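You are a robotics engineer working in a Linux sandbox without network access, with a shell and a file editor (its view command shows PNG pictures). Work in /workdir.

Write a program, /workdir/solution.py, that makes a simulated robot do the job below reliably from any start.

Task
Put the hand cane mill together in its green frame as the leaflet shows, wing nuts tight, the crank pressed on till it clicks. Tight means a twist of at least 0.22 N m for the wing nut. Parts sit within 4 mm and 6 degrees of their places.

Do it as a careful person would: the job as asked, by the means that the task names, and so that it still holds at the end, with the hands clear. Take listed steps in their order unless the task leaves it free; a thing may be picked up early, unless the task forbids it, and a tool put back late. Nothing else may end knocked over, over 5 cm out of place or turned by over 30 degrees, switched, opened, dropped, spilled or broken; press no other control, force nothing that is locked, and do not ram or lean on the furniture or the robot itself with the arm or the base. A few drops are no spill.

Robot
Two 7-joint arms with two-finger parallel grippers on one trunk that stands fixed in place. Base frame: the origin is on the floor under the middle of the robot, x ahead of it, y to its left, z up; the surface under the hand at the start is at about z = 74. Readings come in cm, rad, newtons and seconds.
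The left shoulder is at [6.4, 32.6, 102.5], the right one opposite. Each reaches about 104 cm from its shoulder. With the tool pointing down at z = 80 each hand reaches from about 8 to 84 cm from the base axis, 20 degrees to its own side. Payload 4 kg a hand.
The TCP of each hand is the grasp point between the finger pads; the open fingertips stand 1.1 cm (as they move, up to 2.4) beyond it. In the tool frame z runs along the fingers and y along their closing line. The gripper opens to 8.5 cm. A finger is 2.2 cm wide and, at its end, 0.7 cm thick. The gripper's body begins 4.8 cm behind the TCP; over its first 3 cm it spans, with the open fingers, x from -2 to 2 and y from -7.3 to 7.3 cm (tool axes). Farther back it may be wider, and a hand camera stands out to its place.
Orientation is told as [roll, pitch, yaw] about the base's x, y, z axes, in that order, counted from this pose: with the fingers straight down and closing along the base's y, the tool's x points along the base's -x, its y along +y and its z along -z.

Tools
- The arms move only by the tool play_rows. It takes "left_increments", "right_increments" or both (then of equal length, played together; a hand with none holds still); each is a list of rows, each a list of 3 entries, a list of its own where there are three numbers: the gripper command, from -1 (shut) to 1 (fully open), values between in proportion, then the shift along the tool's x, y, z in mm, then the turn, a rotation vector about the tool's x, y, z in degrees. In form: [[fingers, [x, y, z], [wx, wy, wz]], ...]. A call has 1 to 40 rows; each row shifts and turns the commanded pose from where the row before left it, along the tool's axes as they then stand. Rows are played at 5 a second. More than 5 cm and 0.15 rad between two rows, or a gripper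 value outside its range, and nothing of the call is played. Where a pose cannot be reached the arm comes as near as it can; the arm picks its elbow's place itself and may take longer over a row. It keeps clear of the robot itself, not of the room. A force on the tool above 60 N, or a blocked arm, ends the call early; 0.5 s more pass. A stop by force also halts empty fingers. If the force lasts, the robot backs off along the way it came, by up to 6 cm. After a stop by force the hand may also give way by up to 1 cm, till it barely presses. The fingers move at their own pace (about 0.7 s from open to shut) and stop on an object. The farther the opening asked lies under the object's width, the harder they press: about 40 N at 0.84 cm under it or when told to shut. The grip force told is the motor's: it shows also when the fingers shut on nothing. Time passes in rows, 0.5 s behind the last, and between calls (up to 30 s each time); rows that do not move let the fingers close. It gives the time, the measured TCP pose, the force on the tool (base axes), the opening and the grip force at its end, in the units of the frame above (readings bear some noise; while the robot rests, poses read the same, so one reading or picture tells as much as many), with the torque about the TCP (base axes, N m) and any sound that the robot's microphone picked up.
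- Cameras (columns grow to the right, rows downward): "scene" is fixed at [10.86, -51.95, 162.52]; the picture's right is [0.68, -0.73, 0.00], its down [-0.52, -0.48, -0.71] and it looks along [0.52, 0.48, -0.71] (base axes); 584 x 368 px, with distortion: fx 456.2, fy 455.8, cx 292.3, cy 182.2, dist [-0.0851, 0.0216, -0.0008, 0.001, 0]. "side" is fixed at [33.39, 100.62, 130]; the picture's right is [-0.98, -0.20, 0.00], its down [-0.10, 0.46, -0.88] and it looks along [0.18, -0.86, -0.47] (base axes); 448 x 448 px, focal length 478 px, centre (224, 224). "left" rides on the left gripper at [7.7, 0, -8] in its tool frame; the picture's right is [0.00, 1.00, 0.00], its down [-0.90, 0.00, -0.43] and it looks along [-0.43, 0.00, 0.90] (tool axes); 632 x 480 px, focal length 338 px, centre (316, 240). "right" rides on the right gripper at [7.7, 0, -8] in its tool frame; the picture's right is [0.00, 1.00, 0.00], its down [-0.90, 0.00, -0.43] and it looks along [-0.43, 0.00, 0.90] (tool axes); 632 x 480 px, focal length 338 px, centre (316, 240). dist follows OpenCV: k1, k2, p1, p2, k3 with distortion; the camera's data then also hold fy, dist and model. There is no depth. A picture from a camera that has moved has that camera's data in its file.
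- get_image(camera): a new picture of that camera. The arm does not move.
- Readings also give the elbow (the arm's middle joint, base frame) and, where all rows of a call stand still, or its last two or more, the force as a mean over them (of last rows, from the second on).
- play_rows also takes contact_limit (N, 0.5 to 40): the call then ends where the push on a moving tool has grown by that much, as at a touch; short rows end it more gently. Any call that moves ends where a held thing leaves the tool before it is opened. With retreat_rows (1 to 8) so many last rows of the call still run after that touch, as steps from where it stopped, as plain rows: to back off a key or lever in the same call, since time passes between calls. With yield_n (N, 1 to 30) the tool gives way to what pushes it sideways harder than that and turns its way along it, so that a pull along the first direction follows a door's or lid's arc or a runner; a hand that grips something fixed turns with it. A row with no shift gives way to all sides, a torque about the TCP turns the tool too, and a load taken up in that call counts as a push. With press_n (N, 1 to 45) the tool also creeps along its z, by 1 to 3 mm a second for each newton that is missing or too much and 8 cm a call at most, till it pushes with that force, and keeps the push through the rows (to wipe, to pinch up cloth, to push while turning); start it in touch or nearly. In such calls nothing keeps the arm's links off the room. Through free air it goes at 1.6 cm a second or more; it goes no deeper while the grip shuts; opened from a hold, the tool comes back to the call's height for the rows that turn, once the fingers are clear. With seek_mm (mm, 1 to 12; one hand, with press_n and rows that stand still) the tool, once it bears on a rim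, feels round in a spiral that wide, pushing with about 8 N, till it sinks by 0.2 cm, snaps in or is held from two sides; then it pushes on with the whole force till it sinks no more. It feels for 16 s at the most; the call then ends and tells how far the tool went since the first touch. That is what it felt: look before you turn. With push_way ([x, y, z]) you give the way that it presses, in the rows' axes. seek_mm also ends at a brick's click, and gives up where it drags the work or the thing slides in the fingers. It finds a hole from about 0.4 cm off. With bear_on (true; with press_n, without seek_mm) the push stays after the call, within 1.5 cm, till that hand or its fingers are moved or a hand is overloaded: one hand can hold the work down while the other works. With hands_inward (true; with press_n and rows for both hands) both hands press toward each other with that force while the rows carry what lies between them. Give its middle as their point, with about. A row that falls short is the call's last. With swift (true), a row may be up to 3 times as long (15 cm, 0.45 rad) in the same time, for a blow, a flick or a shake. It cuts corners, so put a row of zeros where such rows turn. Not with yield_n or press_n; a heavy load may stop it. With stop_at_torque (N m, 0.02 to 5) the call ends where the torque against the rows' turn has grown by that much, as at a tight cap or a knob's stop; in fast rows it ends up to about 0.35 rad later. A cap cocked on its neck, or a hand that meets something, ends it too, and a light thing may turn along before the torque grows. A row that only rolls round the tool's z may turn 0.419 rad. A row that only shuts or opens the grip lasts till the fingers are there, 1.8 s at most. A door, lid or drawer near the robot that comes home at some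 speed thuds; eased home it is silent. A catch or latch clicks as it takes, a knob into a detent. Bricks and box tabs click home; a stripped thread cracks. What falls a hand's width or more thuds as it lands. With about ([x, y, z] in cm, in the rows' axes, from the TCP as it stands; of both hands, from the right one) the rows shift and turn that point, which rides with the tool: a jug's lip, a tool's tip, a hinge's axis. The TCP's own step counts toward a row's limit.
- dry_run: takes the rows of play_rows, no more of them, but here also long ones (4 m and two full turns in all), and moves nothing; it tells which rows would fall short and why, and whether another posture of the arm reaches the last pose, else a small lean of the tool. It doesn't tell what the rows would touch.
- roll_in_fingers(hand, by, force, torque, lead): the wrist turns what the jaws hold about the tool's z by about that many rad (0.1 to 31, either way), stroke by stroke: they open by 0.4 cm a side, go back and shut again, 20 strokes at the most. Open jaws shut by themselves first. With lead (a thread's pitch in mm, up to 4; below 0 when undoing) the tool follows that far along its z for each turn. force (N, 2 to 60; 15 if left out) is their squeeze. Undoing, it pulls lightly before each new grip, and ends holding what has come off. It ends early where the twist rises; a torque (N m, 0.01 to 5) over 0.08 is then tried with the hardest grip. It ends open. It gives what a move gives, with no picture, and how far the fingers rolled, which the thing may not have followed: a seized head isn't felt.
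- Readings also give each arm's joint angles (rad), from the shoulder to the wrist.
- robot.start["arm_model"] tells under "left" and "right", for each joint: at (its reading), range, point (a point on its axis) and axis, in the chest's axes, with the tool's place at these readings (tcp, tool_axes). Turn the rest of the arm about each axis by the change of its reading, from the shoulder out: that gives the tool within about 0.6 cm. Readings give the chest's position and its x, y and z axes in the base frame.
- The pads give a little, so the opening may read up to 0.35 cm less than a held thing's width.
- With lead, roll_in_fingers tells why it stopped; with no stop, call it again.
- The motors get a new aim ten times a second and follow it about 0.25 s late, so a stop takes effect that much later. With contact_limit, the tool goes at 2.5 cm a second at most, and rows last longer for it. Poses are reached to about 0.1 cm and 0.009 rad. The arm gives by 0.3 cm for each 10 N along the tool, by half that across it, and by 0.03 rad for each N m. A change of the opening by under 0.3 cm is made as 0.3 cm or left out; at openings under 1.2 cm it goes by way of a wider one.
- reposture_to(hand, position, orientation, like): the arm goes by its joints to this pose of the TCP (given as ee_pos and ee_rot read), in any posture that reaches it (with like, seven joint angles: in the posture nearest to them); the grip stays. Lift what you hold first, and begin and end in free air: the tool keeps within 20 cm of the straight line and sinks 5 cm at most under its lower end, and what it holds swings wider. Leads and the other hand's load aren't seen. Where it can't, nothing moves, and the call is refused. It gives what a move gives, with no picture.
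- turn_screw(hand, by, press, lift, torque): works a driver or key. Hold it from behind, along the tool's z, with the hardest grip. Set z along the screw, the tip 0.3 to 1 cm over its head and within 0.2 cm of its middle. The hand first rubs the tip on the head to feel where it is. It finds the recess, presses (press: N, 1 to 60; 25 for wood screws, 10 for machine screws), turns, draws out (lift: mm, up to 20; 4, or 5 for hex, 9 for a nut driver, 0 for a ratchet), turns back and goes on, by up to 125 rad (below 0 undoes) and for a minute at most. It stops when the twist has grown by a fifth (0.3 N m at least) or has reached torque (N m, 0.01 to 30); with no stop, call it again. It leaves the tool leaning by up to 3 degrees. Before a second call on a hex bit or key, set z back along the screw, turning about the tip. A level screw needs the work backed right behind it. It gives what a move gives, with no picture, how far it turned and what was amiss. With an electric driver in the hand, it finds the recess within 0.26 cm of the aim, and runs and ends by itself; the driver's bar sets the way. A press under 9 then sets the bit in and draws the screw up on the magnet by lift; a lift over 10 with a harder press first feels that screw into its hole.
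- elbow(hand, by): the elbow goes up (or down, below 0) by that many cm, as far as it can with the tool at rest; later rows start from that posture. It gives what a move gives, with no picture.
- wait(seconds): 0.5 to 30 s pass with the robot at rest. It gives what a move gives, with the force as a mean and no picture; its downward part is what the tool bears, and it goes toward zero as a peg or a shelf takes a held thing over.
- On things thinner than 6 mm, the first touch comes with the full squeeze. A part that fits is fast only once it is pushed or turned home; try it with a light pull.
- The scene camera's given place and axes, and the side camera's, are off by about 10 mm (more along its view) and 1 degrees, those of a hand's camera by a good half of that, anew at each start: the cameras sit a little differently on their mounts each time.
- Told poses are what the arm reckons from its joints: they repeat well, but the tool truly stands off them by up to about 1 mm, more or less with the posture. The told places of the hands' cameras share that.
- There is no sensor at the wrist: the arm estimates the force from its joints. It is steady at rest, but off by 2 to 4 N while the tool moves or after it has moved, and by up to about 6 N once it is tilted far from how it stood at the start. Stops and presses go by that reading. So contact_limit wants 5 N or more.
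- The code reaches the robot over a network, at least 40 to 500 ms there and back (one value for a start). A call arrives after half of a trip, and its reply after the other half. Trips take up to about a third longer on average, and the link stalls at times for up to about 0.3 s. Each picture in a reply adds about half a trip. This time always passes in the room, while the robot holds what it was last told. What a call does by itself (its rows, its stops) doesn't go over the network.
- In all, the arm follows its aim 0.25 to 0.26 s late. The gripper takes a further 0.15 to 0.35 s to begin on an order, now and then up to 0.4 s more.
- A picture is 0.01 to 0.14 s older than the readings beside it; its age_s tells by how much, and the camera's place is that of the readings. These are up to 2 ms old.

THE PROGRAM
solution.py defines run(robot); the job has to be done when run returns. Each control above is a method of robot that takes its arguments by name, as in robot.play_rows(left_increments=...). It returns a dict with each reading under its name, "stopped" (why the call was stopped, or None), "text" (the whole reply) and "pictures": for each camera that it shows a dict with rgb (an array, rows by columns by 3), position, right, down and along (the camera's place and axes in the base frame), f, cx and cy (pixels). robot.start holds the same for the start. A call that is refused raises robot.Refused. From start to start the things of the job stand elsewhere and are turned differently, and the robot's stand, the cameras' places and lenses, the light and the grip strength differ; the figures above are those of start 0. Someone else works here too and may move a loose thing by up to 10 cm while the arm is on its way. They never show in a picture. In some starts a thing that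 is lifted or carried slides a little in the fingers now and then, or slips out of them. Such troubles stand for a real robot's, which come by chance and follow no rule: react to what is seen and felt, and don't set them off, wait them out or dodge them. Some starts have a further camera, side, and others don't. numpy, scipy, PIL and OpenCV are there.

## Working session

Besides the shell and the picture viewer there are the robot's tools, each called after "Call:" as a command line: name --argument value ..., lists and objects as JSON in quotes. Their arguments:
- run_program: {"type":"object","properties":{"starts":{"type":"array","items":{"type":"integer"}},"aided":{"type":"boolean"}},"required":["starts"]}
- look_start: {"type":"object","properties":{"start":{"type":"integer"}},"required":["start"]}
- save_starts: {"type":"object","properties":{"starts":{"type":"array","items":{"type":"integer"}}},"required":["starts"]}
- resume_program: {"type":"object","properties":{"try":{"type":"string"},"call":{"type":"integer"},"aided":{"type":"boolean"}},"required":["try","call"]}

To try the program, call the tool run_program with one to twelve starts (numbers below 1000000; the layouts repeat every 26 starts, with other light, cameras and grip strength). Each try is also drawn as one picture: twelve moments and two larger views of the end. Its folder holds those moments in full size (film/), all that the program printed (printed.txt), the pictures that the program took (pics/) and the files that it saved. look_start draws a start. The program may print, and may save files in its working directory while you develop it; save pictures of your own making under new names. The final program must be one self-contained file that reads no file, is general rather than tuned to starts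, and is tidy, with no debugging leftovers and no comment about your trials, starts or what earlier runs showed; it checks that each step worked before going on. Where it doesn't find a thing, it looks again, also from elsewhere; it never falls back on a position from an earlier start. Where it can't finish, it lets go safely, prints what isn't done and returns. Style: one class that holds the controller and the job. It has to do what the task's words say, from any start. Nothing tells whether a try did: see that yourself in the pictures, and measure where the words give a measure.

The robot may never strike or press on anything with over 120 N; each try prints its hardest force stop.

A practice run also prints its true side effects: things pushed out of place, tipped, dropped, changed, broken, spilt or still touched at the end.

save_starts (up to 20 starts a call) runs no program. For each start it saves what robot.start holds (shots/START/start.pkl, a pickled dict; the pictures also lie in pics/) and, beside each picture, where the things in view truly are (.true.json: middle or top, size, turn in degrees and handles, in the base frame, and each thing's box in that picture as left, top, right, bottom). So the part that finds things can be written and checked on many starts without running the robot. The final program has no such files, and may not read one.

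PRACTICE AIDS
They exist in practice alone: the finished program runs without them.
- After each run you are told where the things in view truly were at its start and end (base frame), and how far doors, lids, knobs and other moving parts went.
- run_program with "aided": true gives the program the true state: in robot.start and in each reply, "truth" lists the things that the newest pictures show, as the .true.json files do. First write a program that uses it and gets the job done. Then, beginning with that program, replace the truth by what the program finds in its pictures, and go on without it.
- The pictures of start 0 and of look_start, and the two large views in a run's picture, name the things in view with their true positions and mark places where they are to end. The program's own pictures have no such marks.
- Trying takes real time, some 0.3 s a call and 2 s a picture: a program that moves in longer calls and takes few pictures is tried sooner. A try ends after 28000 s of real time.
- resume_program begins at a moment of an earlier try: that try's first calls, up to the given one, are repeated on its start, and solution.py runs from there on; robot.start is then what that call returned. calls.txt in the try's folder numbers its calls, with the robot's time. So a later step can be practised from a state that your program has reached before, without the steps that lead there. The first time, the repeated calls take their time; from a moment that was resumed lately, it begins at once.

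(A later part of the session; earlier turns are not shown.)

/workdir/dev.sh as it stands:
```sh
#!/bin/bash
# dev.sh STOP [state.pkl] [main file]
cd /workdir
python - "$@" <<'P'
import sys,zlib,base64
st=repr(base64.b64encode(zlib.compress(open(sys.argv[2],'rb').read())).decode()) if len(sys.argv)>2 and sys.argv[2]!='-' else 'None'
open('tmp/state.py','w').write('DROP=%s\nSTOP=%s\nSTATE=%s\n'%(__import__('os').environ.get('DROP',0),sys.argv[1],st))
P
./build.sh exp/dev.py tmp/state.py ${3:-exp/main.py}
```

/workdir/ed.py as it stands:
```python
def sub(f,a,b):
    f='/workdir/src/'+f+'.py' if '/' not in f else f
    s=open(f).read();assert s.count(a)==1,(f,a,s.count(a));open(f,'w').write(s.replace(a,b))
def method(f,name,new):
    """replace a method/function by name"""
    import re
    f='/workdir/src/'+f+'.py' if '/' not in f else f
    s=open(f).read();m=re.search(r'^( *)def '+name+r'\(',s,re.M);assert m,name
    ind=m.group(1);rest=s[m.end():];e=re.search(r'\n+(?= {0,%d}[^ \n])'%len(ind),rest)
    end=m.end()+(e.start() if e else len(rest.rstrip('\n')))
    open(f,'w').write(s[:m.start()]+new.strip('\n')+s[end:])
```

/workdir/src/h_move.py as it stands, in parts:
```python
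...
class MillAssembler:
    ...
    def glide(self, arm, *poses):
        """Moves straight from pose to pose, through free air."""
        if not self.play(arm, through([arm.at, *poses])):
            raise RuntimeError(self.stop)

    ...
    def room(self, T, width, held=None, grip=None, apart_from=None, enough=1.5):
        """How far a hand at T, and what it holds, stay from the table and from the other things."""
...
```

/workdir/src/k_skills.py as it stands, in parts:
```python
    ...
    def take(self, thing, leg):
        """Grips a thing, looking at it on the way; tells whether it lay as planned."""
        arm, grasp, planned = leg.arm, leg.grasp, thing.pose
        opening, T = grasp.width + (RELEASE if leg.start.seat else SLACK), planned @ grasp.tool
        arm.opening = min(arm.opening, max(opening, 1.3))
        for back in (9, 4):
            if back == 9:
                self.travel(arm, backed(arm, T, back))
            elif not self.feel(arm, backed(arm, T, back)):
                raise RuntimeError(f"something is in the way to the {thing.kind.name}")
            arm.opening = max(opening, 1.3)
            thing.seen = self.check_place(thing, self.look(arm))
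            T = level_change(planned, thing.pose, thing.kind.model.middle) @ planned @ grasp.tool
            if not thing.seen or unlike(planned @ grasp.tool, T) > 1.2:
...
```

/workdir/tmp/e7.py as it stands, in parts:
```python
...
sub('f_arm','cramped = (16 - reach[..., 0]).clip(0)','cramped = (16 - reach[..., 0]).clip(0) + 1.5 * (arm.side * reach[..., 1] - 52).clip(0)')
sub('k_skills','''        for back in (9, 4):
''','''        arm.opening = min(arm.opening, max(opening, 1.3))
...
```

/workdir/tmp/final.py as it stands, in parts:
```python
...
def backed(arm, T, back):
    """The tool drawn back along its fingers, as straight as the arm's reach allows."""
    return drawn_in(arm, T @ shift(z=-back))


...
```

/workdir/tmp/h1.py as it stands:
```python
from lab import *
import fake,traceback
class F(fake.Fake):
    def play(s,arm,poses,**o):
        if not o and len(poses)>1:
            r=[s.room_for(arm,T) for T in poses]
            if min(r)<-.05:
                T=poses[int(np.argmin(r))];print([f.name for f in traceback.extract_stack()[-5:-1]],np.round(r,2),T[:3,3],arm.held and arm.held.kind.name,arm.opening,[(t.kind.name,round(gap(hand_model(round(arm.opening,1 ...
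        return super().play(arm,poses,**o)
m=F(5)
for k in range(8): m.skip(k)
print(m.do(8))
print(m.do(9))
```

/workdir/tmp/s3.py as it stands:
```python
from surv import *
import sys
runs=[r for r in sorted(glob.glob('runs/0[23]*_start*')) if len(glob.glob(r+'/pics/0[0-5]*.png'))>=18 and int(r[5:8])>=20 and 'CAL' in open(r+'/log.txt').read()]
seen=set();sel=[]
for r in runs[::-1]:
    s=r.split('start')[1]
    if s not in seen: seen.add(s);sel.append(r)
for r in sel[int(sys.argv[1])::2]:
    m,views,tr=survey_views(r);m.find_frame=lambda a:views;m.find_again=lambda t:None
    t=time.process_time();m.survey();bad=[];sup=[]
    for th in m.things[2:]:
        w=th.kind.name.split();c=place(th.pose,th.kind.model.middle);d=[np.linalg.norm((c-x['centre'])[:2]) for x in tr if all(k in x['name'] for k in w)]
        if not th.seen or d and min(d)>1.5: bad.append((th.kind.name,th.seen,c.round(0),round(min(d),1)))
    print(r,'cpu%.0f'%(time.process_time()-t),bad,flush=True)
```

```bash
cd /workdir && python - <<'E'
from ed import *
sub('k_skills','''        arm.opening = min(arm.opening, max(opening, 1.3))
''','''        narrow = min(arm.opening, max(opening, 1.3))
        if self.room(arm.at, narrow) < min(0.5, self.room(arm.at, arm.opening)):    # the fingers lengthen as they shut
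            self.glide(arm, backed(arm, arm.at, 4))
        arm.opening = narrow
''')
E
export OMP_NUM_THREADS=1; python -c "exec(open('tmp/h1.py').read())" | cut -c1-300; ./dev.sh 14 -; (nohup python -c "exec(open('tmp/s3.py').read())" 0 > tmp/s0.txt 2>&1 &); (nohup python -c "exec(open('tmp/s3.py').read())" 1 > tmp/s1.txt 2>&1 &) ; sleep 200; cat tmp/s0.txt tmp/s1.txt
```

```text
(True, 'r w6.2 lean30@-13 cam-13 2s')
(True, 'r w1.0 lean15@12 cam12 1s')
1893 solution.py
runs/035_start51 cpu103 []
runs/035_start47 cpu98 []
```

Call:
run_program --starts '[53,56,58,61,64,65,66,67,70,72,74,76]'

```text
start 53: the program ran to its end; ended at 1180 s after 636 calls; force stops 0; side effects: none; picture: runs/038_start53/film.png
truly, at the start (base frame, cm): juice pan middle [71.9, 26.9, 75.6], turned -82.0 degrees; pulp strainer middle [68.1, 41.8, 75.4], turned 3.0 degrees; short roller middle [58.6, 22.8, 77.6], turned -163.0 degrees; long roller middle [51.1, 19.1, 77.6], turned -163.0 degrees; tall bearing block middle [50.8, -50.6, 76.3], turned 76.0 degrees; short bearing block middle [55.3, -16.9, 75.6], turned 37.0 degrees; tall bearing block middle [50.0, -3.6, 76.3], turned 103.0 degrees; short bearing block middle [49.4, -16.9, 75.6], turned -110.0 degrees; gear guard middle [79.1, -46.2, 79.5], turned 135.0 degrees; top bridge middle [88.0, -22.7, 75.3], turned 165.0 degrees; feed chute middle [57.5, -25.8, 75.0], turned -24.0 degrees; wing nut middle [41.1, -8.5, 74.6], turned -21.0 degrees; wing nut middle [67.7, -16.6, 74.6], turned 115.0 degrees; mill crank middle [61.2, -41.3, 75.2], turned -5.0 degrees
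truly, at the end (base frame, cm): juice pan middle [62.9, -0.1, 76.6], turned -90.0 degrees; pulp strainer middle [62.8, -0.1, 78.6], turned -90.0 degrees; short roller middle [64.0, 0.8, 82.5], turned 180.0 degrees; long roller middle [64.0, -0.6, 87.1], turned -180.0 degrees; tall bearing block middle [64.0, -5.6, 84.8], turned 90.0 degrees; short bearing block middle [64.0, 5.6, 88.8], turned -90.0 degrees; tall bearing block middle [64.0, 5.7, 84.8], turned -90.0 degrees; short bearing block middle [64.0, -5.6, 88.8], turned -90.0 degrees; gear guard middle [64.0, 9.1, 84.7], turned -90.0 degrees; top bridge middle [64.0, 0.0, 91.8], turned -90.0 degrees; feed chute middle [58.3, 0.0, 85.0], turned -90.0 degrees; wing nut middle [62.1, -5.6, 92.3], turned -40.0 degrees; wing nut middle [65.9, 5.6, 92.3], turned 139.0 degrees; mill crank middle [64.0, -12.1, 82.9], turned 177.0 degrees; roller rest middle [54.8, 20.8, 75.9], turned -73.0 degrees
312 the fingers missed the wing nut
DONE
k 14 n 636

start 56: the program ran to its end; ended at 1078 s after 623 calls; force stops 0; side effects: none; picture: runs/038_start56/film.png
truly, at the start (base frame, cm): juice pan middle [73.1, 18.8, 75.6], turned -87.0 degrees; pulp strainer middle [71.6, 33.7, 75.4], turned 27.0 degrees; short roller middle [51.4, 24.2, 77.6], turned 149.0 degrees; long roller middle [43.6, 27.1, 77.6], turned 149.0 degrees; tall bearing block middle [56.1, -23.1, 76.3], turned -40.0 degrees; short bearing block middle [45.4, -7.3, 75.6], turned -173.0 degrees; tall bearing block middle [59.9, -15.8, 76.3], turned 57.0 degrees; short bearing block middle [50.8, -31.0, 75.6], turned 55.0 degrees; gear guard middle [65.2, -39.1, 79.5], turned 29.0 degrees; top bridge middle [76.0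, -22.8, 75.3], turned -92.0 degrees; feed chute middle [91.6, -34.3, 75.0], turned 120.0 degrees; wing nut middle [61.9, -26.4, 74.6], turned 147.0 degrees; wing nut middle [64.8, -17.0, 74.6], turned -71.0 degrees; mill crank middle [76.7, -40.4, 75.2], turned -17.0 degrees; roller rest middle [47.4, 25.6, 75.9], turned -121.0 degrees
truly, at the end (base frame, cm): juice pan middle [62.7, 0.0, 76.6], turned -90.0 degrees; pulp strainer middle [62.8, 0.1, 78.6], turned 90.0 degrees; short roller middle [64.0, 0.8, 82.5], turned -180.0 degrees; long roller middle [64.0, -0.5, 87.1], turned -180.0 degrees; tall bearing block middle [64.0, -5.5, 84.8], turned -90.0 degrees; short bearing block middle [64.0, 5.6, 88.8], turned -90.0 degrees; tall bearing block middle [64.0, 5.7, 84.8], turned -90.0 degrees; short bearing block middle [64.0, -5.5, 88.8], turned 90.0 degrees; gear guard middle [64.0, 9.0, 84.7], turned -90.0 degrees; top bridge middle [64.1, 0.1, 91.8], turned -90.0 degrees; feed chute middle [58.3, 0.0, 85.0], turned -90.0 degrees; wing nut middle [62.1, -5.6, 92.3], turned -45.0 degrees; wing nut middle [65.9, 5.6, 92.3], turned 135.0 degrees; mill crank middle [64.2, -12.0, 82.9], turned 1.0 degrees; roller rest middle [47.5, 25.6, 75.9], turned -121.0 degrees
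DONE
k 14 n 623

start 58: the program ran to its end; ended at 1019 s after 591 calls; force stops 0; side effects: none; picture: runs/038_start58/film.png
truly, at the start (base frame, cm): juice pan middle [71.5, 30.7, 75.6], turned 53.0 degrees; pulp strainer middle [69.6, 52.2, 75.4], turned -114.0 degrees; short roller middle [57.1, 40.1, 77.6], turned 178.0 degrees; long roller middle [48.9, 38.9, 77.6], turned 178.0 degrees; tall bearing block middle [49.1, 11.4, 76.3], turned -43.0 degrees; short bearing block middle [63.1, -5.9, 75.6], turned 145.0 degrees; tall bearing block middle [49.8, -0.4, 76.3], turned 151.0 degrees; short bearing block middle [70.3, -34.2, 75.6], turned 179.0 degrees; gear guard middle [45.1, -18.1, 79.5], turned -2.0 degrees; top bridge middle [89.2, -34.7, 75.3], turned -18.0 degrees; feed chute middle [77.7, 3.4, 75.0], turned 95.0 degrees; wing nut middle [75.9, -17.7, 74.6], turned 24.0 degrees; wing nut middle [44.0, -30.4, 74.6], turned 97.0 degrees; mill crank middle [66.1, -18.8, 75.2], turned -10.0 degrees
truly, at the end (base frame, cm): juice pan middle [62.8, 10.0, 76.6], turned 90.0 degrees; pulp strainer middle [62.8, 9.9, 78.6], turned -90.0 degrees; short roller middle [64.0, 10.8, 82.5], turned 180.0 degrees; long roller middle [64.0, 9.6, 87.1], turned -180.0 degrees; tall bearing block middle [64.0, 15.7, 84.8], turned -90.0 degrees; short bearing block middle [64.0, 15.7, 88.8], turned 90.0 degrees; tall bearing block middle [64.0, 4.5, 84.8], turned -90.0 degrees; short bearing block middle [64.0, 4.5, 88.8], turned 90.0 degrees; gear guard middle [64.0, 19.0, 84.7], turned -90.0 degrees; top bridge middle [64.1, 10.0, 91.8], turned 90.0 degrees; feed chute middle [58.3, 10.0, 85.0], turned -90.0 degrees; wing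 nut middle [65.9, 15.6, 92.3], turned 141.0 degrees; wing nut middle [62.1, 4.4, 92.3], turned 134.0 degrees; mill crank middle [64.3, -1.9, 82.9], turned 0.0 degrees; roller rest middle [53.0, 39.4, 75.9], turned -92.0 degrees
DONE
k 14 n 591

start 61: the program ran to its end; ended at 1265 s after 667 calls; force stops 0; side effects: none; picture: runs/038_start61/film.png
truly, at the start (base frame, cm): juice pan middle [69.3, 18.3, 75.6], turned 94.0 degrees; pulp strainer middle [76.4, 39.0, 75.4], turned 134.0 degrees; short roller middle [51.7, 23.5, 77.6], turned 150.0 degrees; long roller middle [43.9, 26.4, 77.6], turned 150.0 degrees; tall bearing block middle [63.5, -17.4, 76.3], turned -137.0 degrees; short bearing block middle [46.9, -33.3, 75.6], turned -108.0 degrees; tall bearing block middle [69.5, -28.1, 76.3], turned -34.0 degrees; short bearing block middle [79.1, -47.5, 75.6], turned -136.0 degrees; gear guard middle [71.3, -41.5, 79.5], turned -21.0 degrees; top bridge middle [76.4, -6.2, 75.3], turned 89.0 degrees; feed chute middle [89.9, -31.6, 75.0], turned -105.0 degrees; wing nut middle [47.0, -7.4, 74.6], turned 176.0 degrees; wing nut middle [59.1, -50.5, 74.6], turned 107.0 degrees; mill crank middle [57.6, -30.9, 75.2], turned -30.0 degrees
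truly, at the end (base frame, cm): juice pan middle [62.8, 0.0, 76.6], turned 90.0 degrees; pulp strainer middle [62.8, 0.0, 78.6], turned 90.0 degrees; short roller middle [64.0, 0.8, 82.5], turned 180.0 degrees; long roller middle [64.0, -0.4, 87.1], turned 180.0 degrees; tall bearing block middle [64.0, 5.7, 84.8], turned 90.0 degrees; short bearing block middle [64.0, 5.7, 88.8], turned 90.0 degrees; tall bearing block middle [64.0, -5.5, 84.8], turned -90.0 degrees; short bearing block middle [64.0, -5.5, 88.8], turned 90.0 degrees; gear guard middle [64.0, 9.0, 84.7], turned -90.0 degrees; top bridge middle [64.1, 0.0, 91.8], turned 90.0 degrees; feed chute middle [58.3, 0.1, 85.0], turned -90.0 degrees; wing nut middle [65.9, 5.6, 92.3], turned -45.0 degrees; wing nut middle [62.1, -5.6, 92.3], turned 135.0 degrees; mill crank middle [64.1, -11.9, 82.9], turned 1.0 degrees; roller rest middle [47.7, 24.9, 75.9], turned -120.0 degrees
619 the feed chute doesn't go in
DONE
k 14 n 667

start 64: the program ran to its end; ended at 1093 s after 627 calls; force stops 0; side effects: none; picture: runs/038_start64/film.png
truly, at the start (base frame, cm): juice pan middle [69.7, 12.0, 75.6], turned -83.0 degrees; pulp strainer middle [68.4, 34.9, 75.4], turned -82.0 degrees; short roller middle [55.3, 26.2, 77.6], turned -161.0 degrees; long roller middle [48.0, 22.2, 77.6], turned -161.0 degrees; tall bearing block middle [48.5, 1.2, 76.3], turned -44.0 degrees; short bearing block middle [59.8, -61.4, 75.6], turned 26.0 degrees; tall bearing block middle [67.8, -34.9, 76.3], turned -41.0 degrees; short bearing block middle [64.7, -54.7, 75.6], turned -8.0 degrees; gear guard middle [87.6, -43.0, 79.5], turned -82.0 degrees; top bridge middle [51.8, -23.1, 75.3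], turned 7.0 degrees; feed chute middle [74.9, -18.5, 75.0], turned 75.0 degrees; wing nut middle [53.7, 7.1, 74.6], turned -175.0 degrees; wing nut middle [48.1, -40.9, 74.6], turned -23.0 degrees; mill crank middle [67.9, -44.4, 75.2], turned -23.0 degrees; roller rest middle [51.6, 24.1, 75.9], turned -71.0 degrees
truly, at the end (base frame, cm): juice pan middle [62.8, -5.0, 76.6], turned -90.0 degrees; pulp strainer middle [62.8, -5.1, 78.6], turned -90.0 degrees; short roller middle [64.0, -4.1, 82.5], turned 0.0 degrees; long roller middle [64.0, -5.4, 87.1], turned -180.0 degrees; tall bearing block middle [64.0, 0.7, 84.8], turned 90.0 degrees; short bearing block middle [64.0, -10.6, 88.8], turned 90.0 degrees; tall bearing block middle [64.0, -10.6, 84.8], turned -90.0 degrees; short bearing block middle [64.0, 0.7, 88.8], turned -90.0 degrees; gear guard middle [64.0, 4.1, 84.7], turned -91.0 degrees; top bridge middle [64.0, -5.0, 91.8], turned 90.0 degrees; feed chute middle [58.3, -5.0, 85.0], turned -90.0 degrees; wing nut middle [65.9, 0.6, 92.3], turned 135.0 degrees; wing nut middle [62.1, -10.6, 92.3], turned 137.0 degrees; mill crank middle [64.3, -16.9, 82.9], turned 1.0 degrees; roller rest middle [51.7, 24.1, 75.9], turned -71.0 degrees
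DONE
k 14 n 627

start 65: the program ran to its end; ended at 1264 s after 462 calls; force stops 0; side effects: none; picture: runs/038_start65/film.png
truly, at the start (base frame, cm): juice pan middle [42.6, 17.5, 75.6], turned -169.0 degrees; pulp strainer middle [84.9, 36.4, 75.4], turned 5.0 degrees; short roller middle [65.6, 27.5, 77.6], turned 173.0 degrees; long roller middle [57.3, 27.1, 77.6], turned 173.0 degrees; tall bearing block middle [79.5, -1.9, 76.3], turned 1.0 degrees; short bearing block middle [76.5, -8.4, 75.6], turned 136.0 degrees; tall bearing block middle [59.4, -22.7, 76.3], turned -86.0 degrees; short bearing block middle [44.4, -7.4, 75.6], turned -23.0 degrees; gear guard middle [82.7, -40.7, 79.5], turned 108.0 degrees; top bridge middle [42.6, -25.4, 75.3], turned -150.0 degrees; feed chute middle [67.3, -54.8, 75.0], turned 17.0 degrees; wing nut middle [50.6, -9.7, 74.6], turned -151.0 degrees; wing nut middle [66.9, -20.5, 74.6], turned -59.0 degrees; mill crank middle [64.2, -38.2, 75.2], turned 37.0 degrees
truly, at the end (base frame, cm): juice pan middle [62.9, 0.0, 76.6], turned 90.0 degrees; pulp strainer middle [62.8, 0.0, 78.6], turned -90.0 degrees; short roller middle [64.0, 0.8, 82.5], turned -180.0 degrees; long roller middle [64.0, -0.7, 87.1], turned -180.0 degrees; tall bearing block middle [64.0, 5.7, 84.8], turned 90.0 degrees; short bearing block middle [64.0, 5.6, 88.8], turned 90.0 degrees; tall bearing block middle [64.0, -5.6, 84.8], turned -90.0 degrees; short bearing block middle [64.0, -5.6, 88.8], turned -90.0 degrees; gear guard middle [103.4, -30.1, 76.1], turned -73.0 degrees; top bridge middle [42.6, -25.4, 75.3], turned -150.0 degrees; feed chute middle [67.3, -54.8, 75.0], turned 17.0 degrees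; wing nut middle [50.6, -9.7, 74.6], turned -151.0 degrees; wing nut middle [66.9, -20.5, 74.6], turned -59.0 degrees; mill crank middle [64.2, -38.2, 75.2], turned 37.0 degrees; roller rest middle [61.4, 27.2, 75.9], turned -97.0 degrees
83 the pulp strainer touched something on its way in
296 stopped in row 10 (right hand): the held thing left the tool
LookupError("the gear guard can't be found")
k 8 n 462

start 66: the program ran to its end; ended at 1017 s after 594 calls; force stops 0; side effects: none; picture: runs/038_start66/film.png
truly, at the start (base frame, cm): juice pan middle [72.7, 22.1, 75.6], turned -29.0 degrees; pulp strainer middle [71.2, 44.2, 75.4], turned -87.0 degrees; short roller middle [56.6, 25.6, 77.6], turned 140.0 degrees; long roller middle [49.5, 29.8, 77.6], turned 140.0 degrees; tall bearing block middle [58.8, -31.6, 76.3], turned -18.0 degrees; short bearing block middle [50.9, 1.9, 75.6], turned 84.0 degrees; tall bearing block middle [47.7, -31.3, 76.3], turned -178.0 degrees; short bearing block middle [56.7, -16.6, 75.6], turned -75.0 degrees; gear guard middle [85.6, -43.0, 79.5], turned 131.0 degrees; top bridge middle [64.3, -20.4, 75.3], turned 80.0 degrees; feed chute middle [77.2, -28.4, 75.0], turned -171.0 degrees; wing nut middle [75.3, -8.0, 74.6], turned 89.0 degrees; wing nut middle [72.2, -16.5, 74.6], turned 87.0 degrees; mill crank middle [67.7, -42.7, 75.2], turned -18.0 degrees
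truly, at the end (base frame, cm): juice pan middle [62.7, -0.1, 76.6], turned -90.0 degrees; pulp strainer middle [62.8, -0.1, 78.6], turned -90.0 degrees; short roller middle [64.0, 0.8, 82.5], turned 180.0 degrees; long roller middle [64.0, -0.5, 87.1], turned 180.0 degrees; tall bearing block middle [64.0, 5.7, 84.8], turned -90.0 degrees; short bearing block middle [64.0, 5.6, 88.8], turned 90.0 degrees; tall bearing block middle [64.0, -5.5, 84.8], turned 90.0 degrees; short bearing block middle [64.0, -5.5, 88.8], turned -90.0 degrees; gear guard middle [64.0, 9.0, 84.7], turned -90.0 degrees; top bridge middle [64.0, 0.1, 91.8], turned 90.0 degrees; feed chute middle [58.3, 0.0, 85.0], turned -90.0 degrees; wing nut middle [65.9, 5.6, 92.3], turned 135.0 degrees; wing nut middle [62.1, -5.6, 92.3], turned 140.0 degrees; mill crank middle [64.0, -12.0, 82.9], turned 8.0 degrees; roller rest middle [53.0, 27.6, 75.9], turned -130.0 degrees
DONE
k 14 n 594

start 67: the program ran to its end; ended at 1110 s after 608 calls; force stops 0; side effects: none; picture: runs/038_start67/film.png
truly, at the start (base frame, cm): juice pan middle [73.1, 20.9, 75.6], turned -91.0 degrees; pulp strainer middle [62.3, 53.6, 75.4], turned -146.0 degrees; short roller middle [55.8, 26.6, 77.6], turned 156.0 degrees; long roller middle [47.7, 28.7, 77.6], turned 156.0 degrees; tall bearing block middle [72.7, 9.1, 76.3], turned -121.0 degrees; short bearing block middle [50.5, 0.2, 75.6], turned 57.0 degrees; tall bearing block middle [40.1, -2.3, 76.3], turned -2.0 degrees; short bearing block middle [67.0, -52.5, 75.6], turned -127.0 degrees; gear guard middle [80.3, -34.0, 79.5], turned 88.0 degrees; top bridge middle [67.8, -12.4, 75.3], turned -72.0 degrees; feed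 chute middle [80.8, -25.2, 75.0], turned -169.0 degrees; wing nut middle [44.4, -30.7, 74.6], turned -99.0 degrees; wing nut middle [65.6, -24.9, 74.6], turned 108.0 degrees; mill crank middle [65.4, -37.6, 75.2], turned 20.0 degrees; roller rest middle [51.7, 27.6, 75.9], turned -114.0 degrees
truly, at the end (base frame, cm): juice pan middle [62.8, 5.0, 76.6], turned -91.0 degrees; pulp strainer middle [62.8, 4.9, 78.6], turned 90.0 degrees; short roller middle [64.0, 5.8, 82.5], turned -180.0 degrees; long roller middle [64.0, 4.6, 87.1], turned -180.0 degrees; tall bearing block middle [64.0, 10.7, 84.8], turned -90.0 degrees; short bearing block middle [64.0, 10.7, 88.8], turned 90.0 degrees; tall bearing block middle [64.0, -0.5, 84.8], turned 90.0 degrees; short bearing block middle [64.0, -0.5, 88.8], turned -90.0 degrees; gear guard middle [64.0, 14.0, 84.7], turned -90.0 degrees; top bridge middle [64.1, 5.1, 91.8], turned -90.0 degrees; feed chute middle [58.3, 5.1, 85.0], turned -90.0 degrees; wing nut middle [62.1, -0.6, 92.3], turned -44.0 degrees; wing nut middle [65.9, 10.6, 92.3], turned 135.0 degrees; mill crank middle [64.3, -6.9, 82.9], turned 0.0 degrees; roller rest middle [51.7, 27.6, 75.9], turned -114.0 degrees
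DONE
k 14 n 608

start 70: the program ran to its end; ended at 1283 s after 627 calls; force stops 0; side effects: none; picture: runs/038_start70/film.png
truly, at the start (base frame, cm): juice pan middle [75.9, 31.6, 75.6], turned -98.0 degrees; pulp strainer middle [82.0, 46.7, 75.4], turned 53.0 degrees; short roller middle [56.9, 36.1, 77.6], turned 160.0 degrees; long roller middle [48.8, 37.5, 77.6], turned 160.0 degrees; tall bearing block middle [51.2, -7.6, 76.3], turned 38.0 degrees; short bearing block middle [35.2, -11.3, 75.6], turned 14.0 degrees; tall bearing block middle [63.8, -7.7, 76.3], turned -59.0 degrees; short bearing block middle [77.9, -38.1, 75.6], turned 79.0 degrees; gear guard middle [77.1, -27.1, 79.5], turned 139.0 degrees; top bridge middle [46.4, -39.1, 75.3], turned -98.0 degrees; feed chute middle [66.3, -15.6, 75.0], turned 164.0 degrees; wing nut middle [46.8, 12.3, 74.6], turned 62.0 degrees; wing nut middle [84.1, -22.3, 74.6], turned -179.0 degrees; mill crank middle [64.2, -28.4, 75.2], turned -17.0 degrees; roller rest middle [52.8, 36.7, 75.9], turned -110.0 degrees
truly, at the end (base frame, cm): juice pan middle [62.8, 10.1, 76.6], turned -90.0 degrees; pulp strainer middle [62.9, 10.1, 78.6], turned 90.0 degrees; short roller middle [64.0, 10.8, 82.5], turned 180.0 degrees; long roller middle [64.0, 9.6, 87.1], turned 180.0 degrees; tall bearing block middle [64.0, 4.5, 84.8], turned -90.0 degrees; short bearing block middle [64.0, 15.7, 88.8], turned 90.0 degrees; tall bearing block middle [64.0, 15.7, 84.8], turned -90.0 degrees; short bearing block middle [64.0, 4.5, 88.8], turned 90.0 degrees; gear guard middle [63.9, 19.1, 84.7], turned -90.0 degrees; top bridge middle [64.1, 10.1, 91.8], turned -90.0 degrees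; feed chute middle [58.3, 10.1, 85.0], turned -90.0 degrees; wing nut middle [65.9, 15.6, 92.3], turned -55.0 degrees; wing nut middle [62.1, 4.4, 92.3], turned -42.0 degrees; mill crank middle [64.3, -1.9, 82.9], turned 0.0 degrees; roller rest middle [52.9, 36.7, 75.9], turned -110.0 degrees
DONE
k 14 n 627

start 72: the program ran to its end; ended at 1086 s after 588 calls; force stops 0; side effects: none; picture: runs/038_start72/film.png
truly, at the start (base frame, cm): juice pan middle [73.6, 14.8, 75.6], turned 166.0 degrees; pulp strainer middle [78.2, 33.1, 75.4], turned -88.0 degrees; short roller middle [60.1, 21.6, 77.6], turned -171.0 degrees; long roller middle [52.3, 18.9, 77.6], turned -171.0 degrees; tall bearing block middle [77.2, -2.7, 76.3], turned -127.0 degrees; short bearing block middle [48.6, -5.0, 75.6], turned 7.0 degrees; tall bearing block middle [74.3, -33.7, 76.3], turned -132.0 degrees; short bearing block middle [56.7, -44.8, 75.6], turned -58.0 degrees; gear guard middle [64.5, -17.2, 79.5], turned -15.0 degrees; top bridge middle [40.5, -38.6, 75.3], turned 0.0 degrees; feed chute middle [75.1, -17.4, 75.0], turned -101.0 degrees; wing nut middle [50.4, -11.0, 74.6], turned 165.0 degrees; wing nut middle [75.2, -44.3, 74.6], turned 131.0 degrees; mill crank middle [62.9, -34.4, 75.2], turned -18.0 degrees
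truly, at the end (base frame, cm): juice pan middle [62.8, 0.0, 76.6], turned -90.0 degrees; pulp strainer middle [62.8, 0.0, 78.6], turned -89.0 degrees; short roller middle [64.0, 0.8, 82.5], turned 180.0 degrees; long roller middle [64.0, -0.5, 87.1], turned -180.0 degrees; tall bearing block middle [64.0, 5.7, 84.8], turned -90.0 degrees; short bearing block middle [64.0, 5.7, 88.8], turned 90.0 degrees; tall bearing block middle [64.0, -5.6, 84.8], turned -90.0 degrees; short bearing block middle [64.0, -5.6, 88.8], turned -90.0 degrees; gear guard middle [63.9, 9.0, 84.7], turned -90.0 degrees; top bridge middle [64.0, 0.1, 91.8], turned -90.0 degrees; feed chute middle [58.3, 0.1, 85.0], turned -90.0 degrees; wing nut middle [65.9, 5.6, 92.3], turned -43.0 degrees; wing nut middle [62.1, -5.6, 92.3], turned 136.0 degrees; mill crank middle [63.9, -12.0, 82.9], turned 179.0 degrees; roller rest middle [56.1, 20.1, 75.9], turned -80.0 degrees
DONE
k 14 n 588

start 74: the program ran to its end; ended at 1197 s after 709 calls; force stops 0; side effects: none; picture: runs/038_start74/film.png
truly, at the start (base frame, cm): juice pan middle [75.7, 25.8, 75.6], turned -175.0 degrees; pulp strainer middle [89.2, 43.2, 75.4], turned 36.0 degrees; short roller middle [58.9, 38.8, 77.6], turned -160.0 degrees; long roller middle [51.7, 34.7, 77.6], turned -160.0 degrees; tall bearing block middle [47.6, 6.1, 76.3], turned -162.0 degrees; short bearing block middle [46.7, -34.7, 75.6], turned -70.0 degrees; tall bearing block middle [47.4, -2.5, 76.3], turned 159.0 degrees; short bearing block middle [37.4, -16.6, 75.6], turned -175.0 degrees; gear guard middle [86.3, -18.9, 79.5], turned 168.0 degrees; top bridge middle [64.1, -9.1, 75.3], turned 72.0 degrees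; feed chute middle [78.6, -19.1, 75.0], turned -91.0 degrees; wing nut middle [72.8, -44.5, 74.6], turned -156.0 degrees; wing nut middle [54.7, -44.0, 74.6], turned 136.0 degrees; mill crank middle [59.5, -26.9, 75.2], turned -3.0 degrees; roller rest middle [55.3, 36.7, 75.9], turned -70.0 degrees
truly, at the end (base frame, cm): juice pan middle [62.9, 10.0, 76.6], turned -90.0 degrees; pulp strainer middle [62.9, 10.0, 78.6], turned -90.0 degrees; short roller middle [64.0, 10.8, 82.5], turned 180.0 degrees; long roller middle [64.0, 9.6, 87.1], turned 180.0 degrees; tall bearing block middle [64.0, 15.7, 84.8], turned -90.0 degrees; short bearing block middle [64.0, 4.4, 88.8], turned 90.0 degrees; tall bearing block middle [64.0, 4.5, 84.8], turned -90.0 degrees; short bearing block middle [64.0, 15.7, 88.8], turned -90.0 degrees; gear guard middle [64.0, 19.0, 84.7], turned -90.0 degrees; top bridge middle [64.0, 9.9, 91.8], turned 90.0 degrees; feed chute middle [58.2, 10.0, 85.0], turned -90.0 degrees; wing nut middle [65.9, 15.6, 92.3], turned 138.0 degrees; wing nut middle [62.1, 4.4, 92.3], turned 134.0 degrees; mill crank middle [63.9, -1.9, 82.9], turned 179.0 degrees; roller rest middle [55.3, 36.7, 75.9], turned -70.0 degrees
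246 stopped in row 14 (right hand): the held thing left the tool
271 stopped in row 13 (right hand): the held thing left the tool
377 the wing nut isn't seen in the fingers
411 something lies under the wing nut
DONE
k 14 n 709

start 76: the program ran to its end; ended at 1101 s after 587 calls; force stops 0; side effects: none; picture: runs/038_start76/film.png
truly, at the start (base frame, cm): juice pan middle [73.5, 16.1, 75.6], turned -84.0 degrees; pulp strainer middle [80.2, 37.4, 75.4], turned 108.0 degrees; short roller middle [54.4, 20.5, 77.6], turned 148.0 degrees; long roller middle [46.7, 23.7, 77.6], turned 148.0 degrees; tall bearing block middle [45.9, -22.6, 76.3], turned -16.0 degrees; short bearing block middle [73.3, -27.0, 75.6], turned 21.0 degrees; tall bearing block middle [62.1, -31.8, 76.3], turned -122.0 degrees; short bearing block middle [51.7, -13.5, 75.6], turned 179.0 degrees; gear guard middle [56.3, -49.9, 79.5], turned -101.0 degrees; top bridge middle [71.8, -17.8, 75.3], turned 164.0 degrees; feed chute middle [91.4, -29.8, 75.0], turned -105.0 degrees; wing nut middle [55.3, -26.7, 74.6], turned 12.0 degrees; wing nut middle [47.7, -2.0, 74.6], turned 47.0 degrees; mill crank middle [61.7, -40.1, 75.2], turned -6.0 degrees; roller rest middle [50.5, 22.0, 75.9], turned -122.0 degrees
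truly, at the end (base frame, cm): juice pan middle [62.9, 0.0, 76.6], turned -90.0 degrees; pulp strainer middle [62.8, -0.1, 78.6], turned 90.0 degrees; short roller middle [64.0, 0.8, 82.5], turned -180.0 degrees; long roller middle [64.0, -0.4, 87.1], turned -180.0 degrees; tall bearing block middle [64.0, 5.7, 84.8], turned 90.0 degrees; short bearing block middle [64.0, -5.5, 88.8], turned -90.0 degrees; tall bearing block middle [64.0, -5.5, 84.8], turned -90.0 degrees; short bearing block middle [64.0, 5.7, 88.8], turned -90.0 degrees; gear guard middle [64.0, 9.1, 84.7], turned -90.0 degrees; top bridge middle [64.0, 0.0, 91.8], turned -90.0 degrees; feed chute middle [58.2, 0.1, 85.0], turned -90.0 degrees; wing nut middle [62.1, -5.6, 92.3], turned -39.0 degrees; wing nut middle [65.9, 5.6, 92.3], turned 137.0 degrees; mill crank middle [64.1, -11.9, 82.9], turned 1.0 degrees; roller rest middle [50.5, 22.0, 75.9], turned -122.0 degrees
DONE
k 14 n 587
```

```bash
cd /workdir; cat tmp/s0.txt | tail -30; cat tmp/s1.txt | tail -30; ps aux | grep python | head; wc -l src/*.py; ls runs | tail -30
```

```text
runs/035_start51 cpu103 []
runs/035_start45 cpu101 []
runs/035_start36 cpu104 []
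runs/034_start49 cpu104 []
runs/034_start33 cpu120 []
runs/033_start8 cpu125 []
runs/033_start23 cpu120 []
runs/031_start16 cpu125 []
runs/026_start7 cpu121 []
runs/026_start17 cpu117 []
runs/035_start47 cpu98 []
runs/035_start39 cpu107 []
runs/035_start28 cpu99 []
runs/034_start42 cpu106 []
runs/034_start31 cpu120 []
runs/033_start5 cpu122 []
runs/031_start2 cpu116 []
runs/031_start11 cpu119 []
runs/026_start3 cpu128 []
agent    11104  0.0  0.0   4320  2636 ?        S    00:07   0:00 grep python
   87 src/a_head.py
  102 src/b_model.py
  127 src/c_shapes.py
  115 src/d_see.py
  108 src/e_find.py
  123 src/f_arm.py
  166 src/g_kinds.py
  163 src/h_move.py
  296 src/i_sight.py
  138 src/j_plan.py
  222 src/k_skills.py
  112 src/l_job.py
    4 src/z_run.py
 1763 total
032_start8
033_start23
033_start5
033_start8
034_start28
034_start31
034_start33
034_start36
034_start42
034_start49
035_start28
035_start36
035_start39
035_start45
035_start47
035_start51
036_start45
037_start28
038_start53
038_start56
038_start58
038_start61
038_start64
038_start65
038_start66
038_start67
038_start70
038_start72
038_start74
038_start76
```

```bash
cd /workdir; ls runs/038_start65 | head -50
```

```text
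calls.txt
film
film.png
log.txt
o0049.jpg
o0051.jpg
o0056.jpg
o0059.jpg
o0061.jpg
o0063.jpg
o0065.jpg
o0068.jpg
o0071.jpg
o0073.jpg
o0078.jpg
o0081.jpg
o0086.jpg
o0089.jpg
o0092.jpg
o0094.jpg
o0096.jpg
o0099.jpg
o0103.jpg
o0105.jpg
o0111.jpg
o0114.jpg
o0116.jpg
o0118.jpg
o0121.jpg
o0126.jpg
o0128.jpg
o0134.jpg
o0137.jpg
o0146.jpg
o0148.jpg
o0154.jpg
o0157.jpg
o0159.jpg
o0161.jpg
o0163.jpg
o0166.jpg
o0171.jpg
o0173.jpg
o0179.jpg
o0182.jpg
o0184.jpg
o0186.jpg
o0188.jpg
o0190.jpg
o0193.jpg
```

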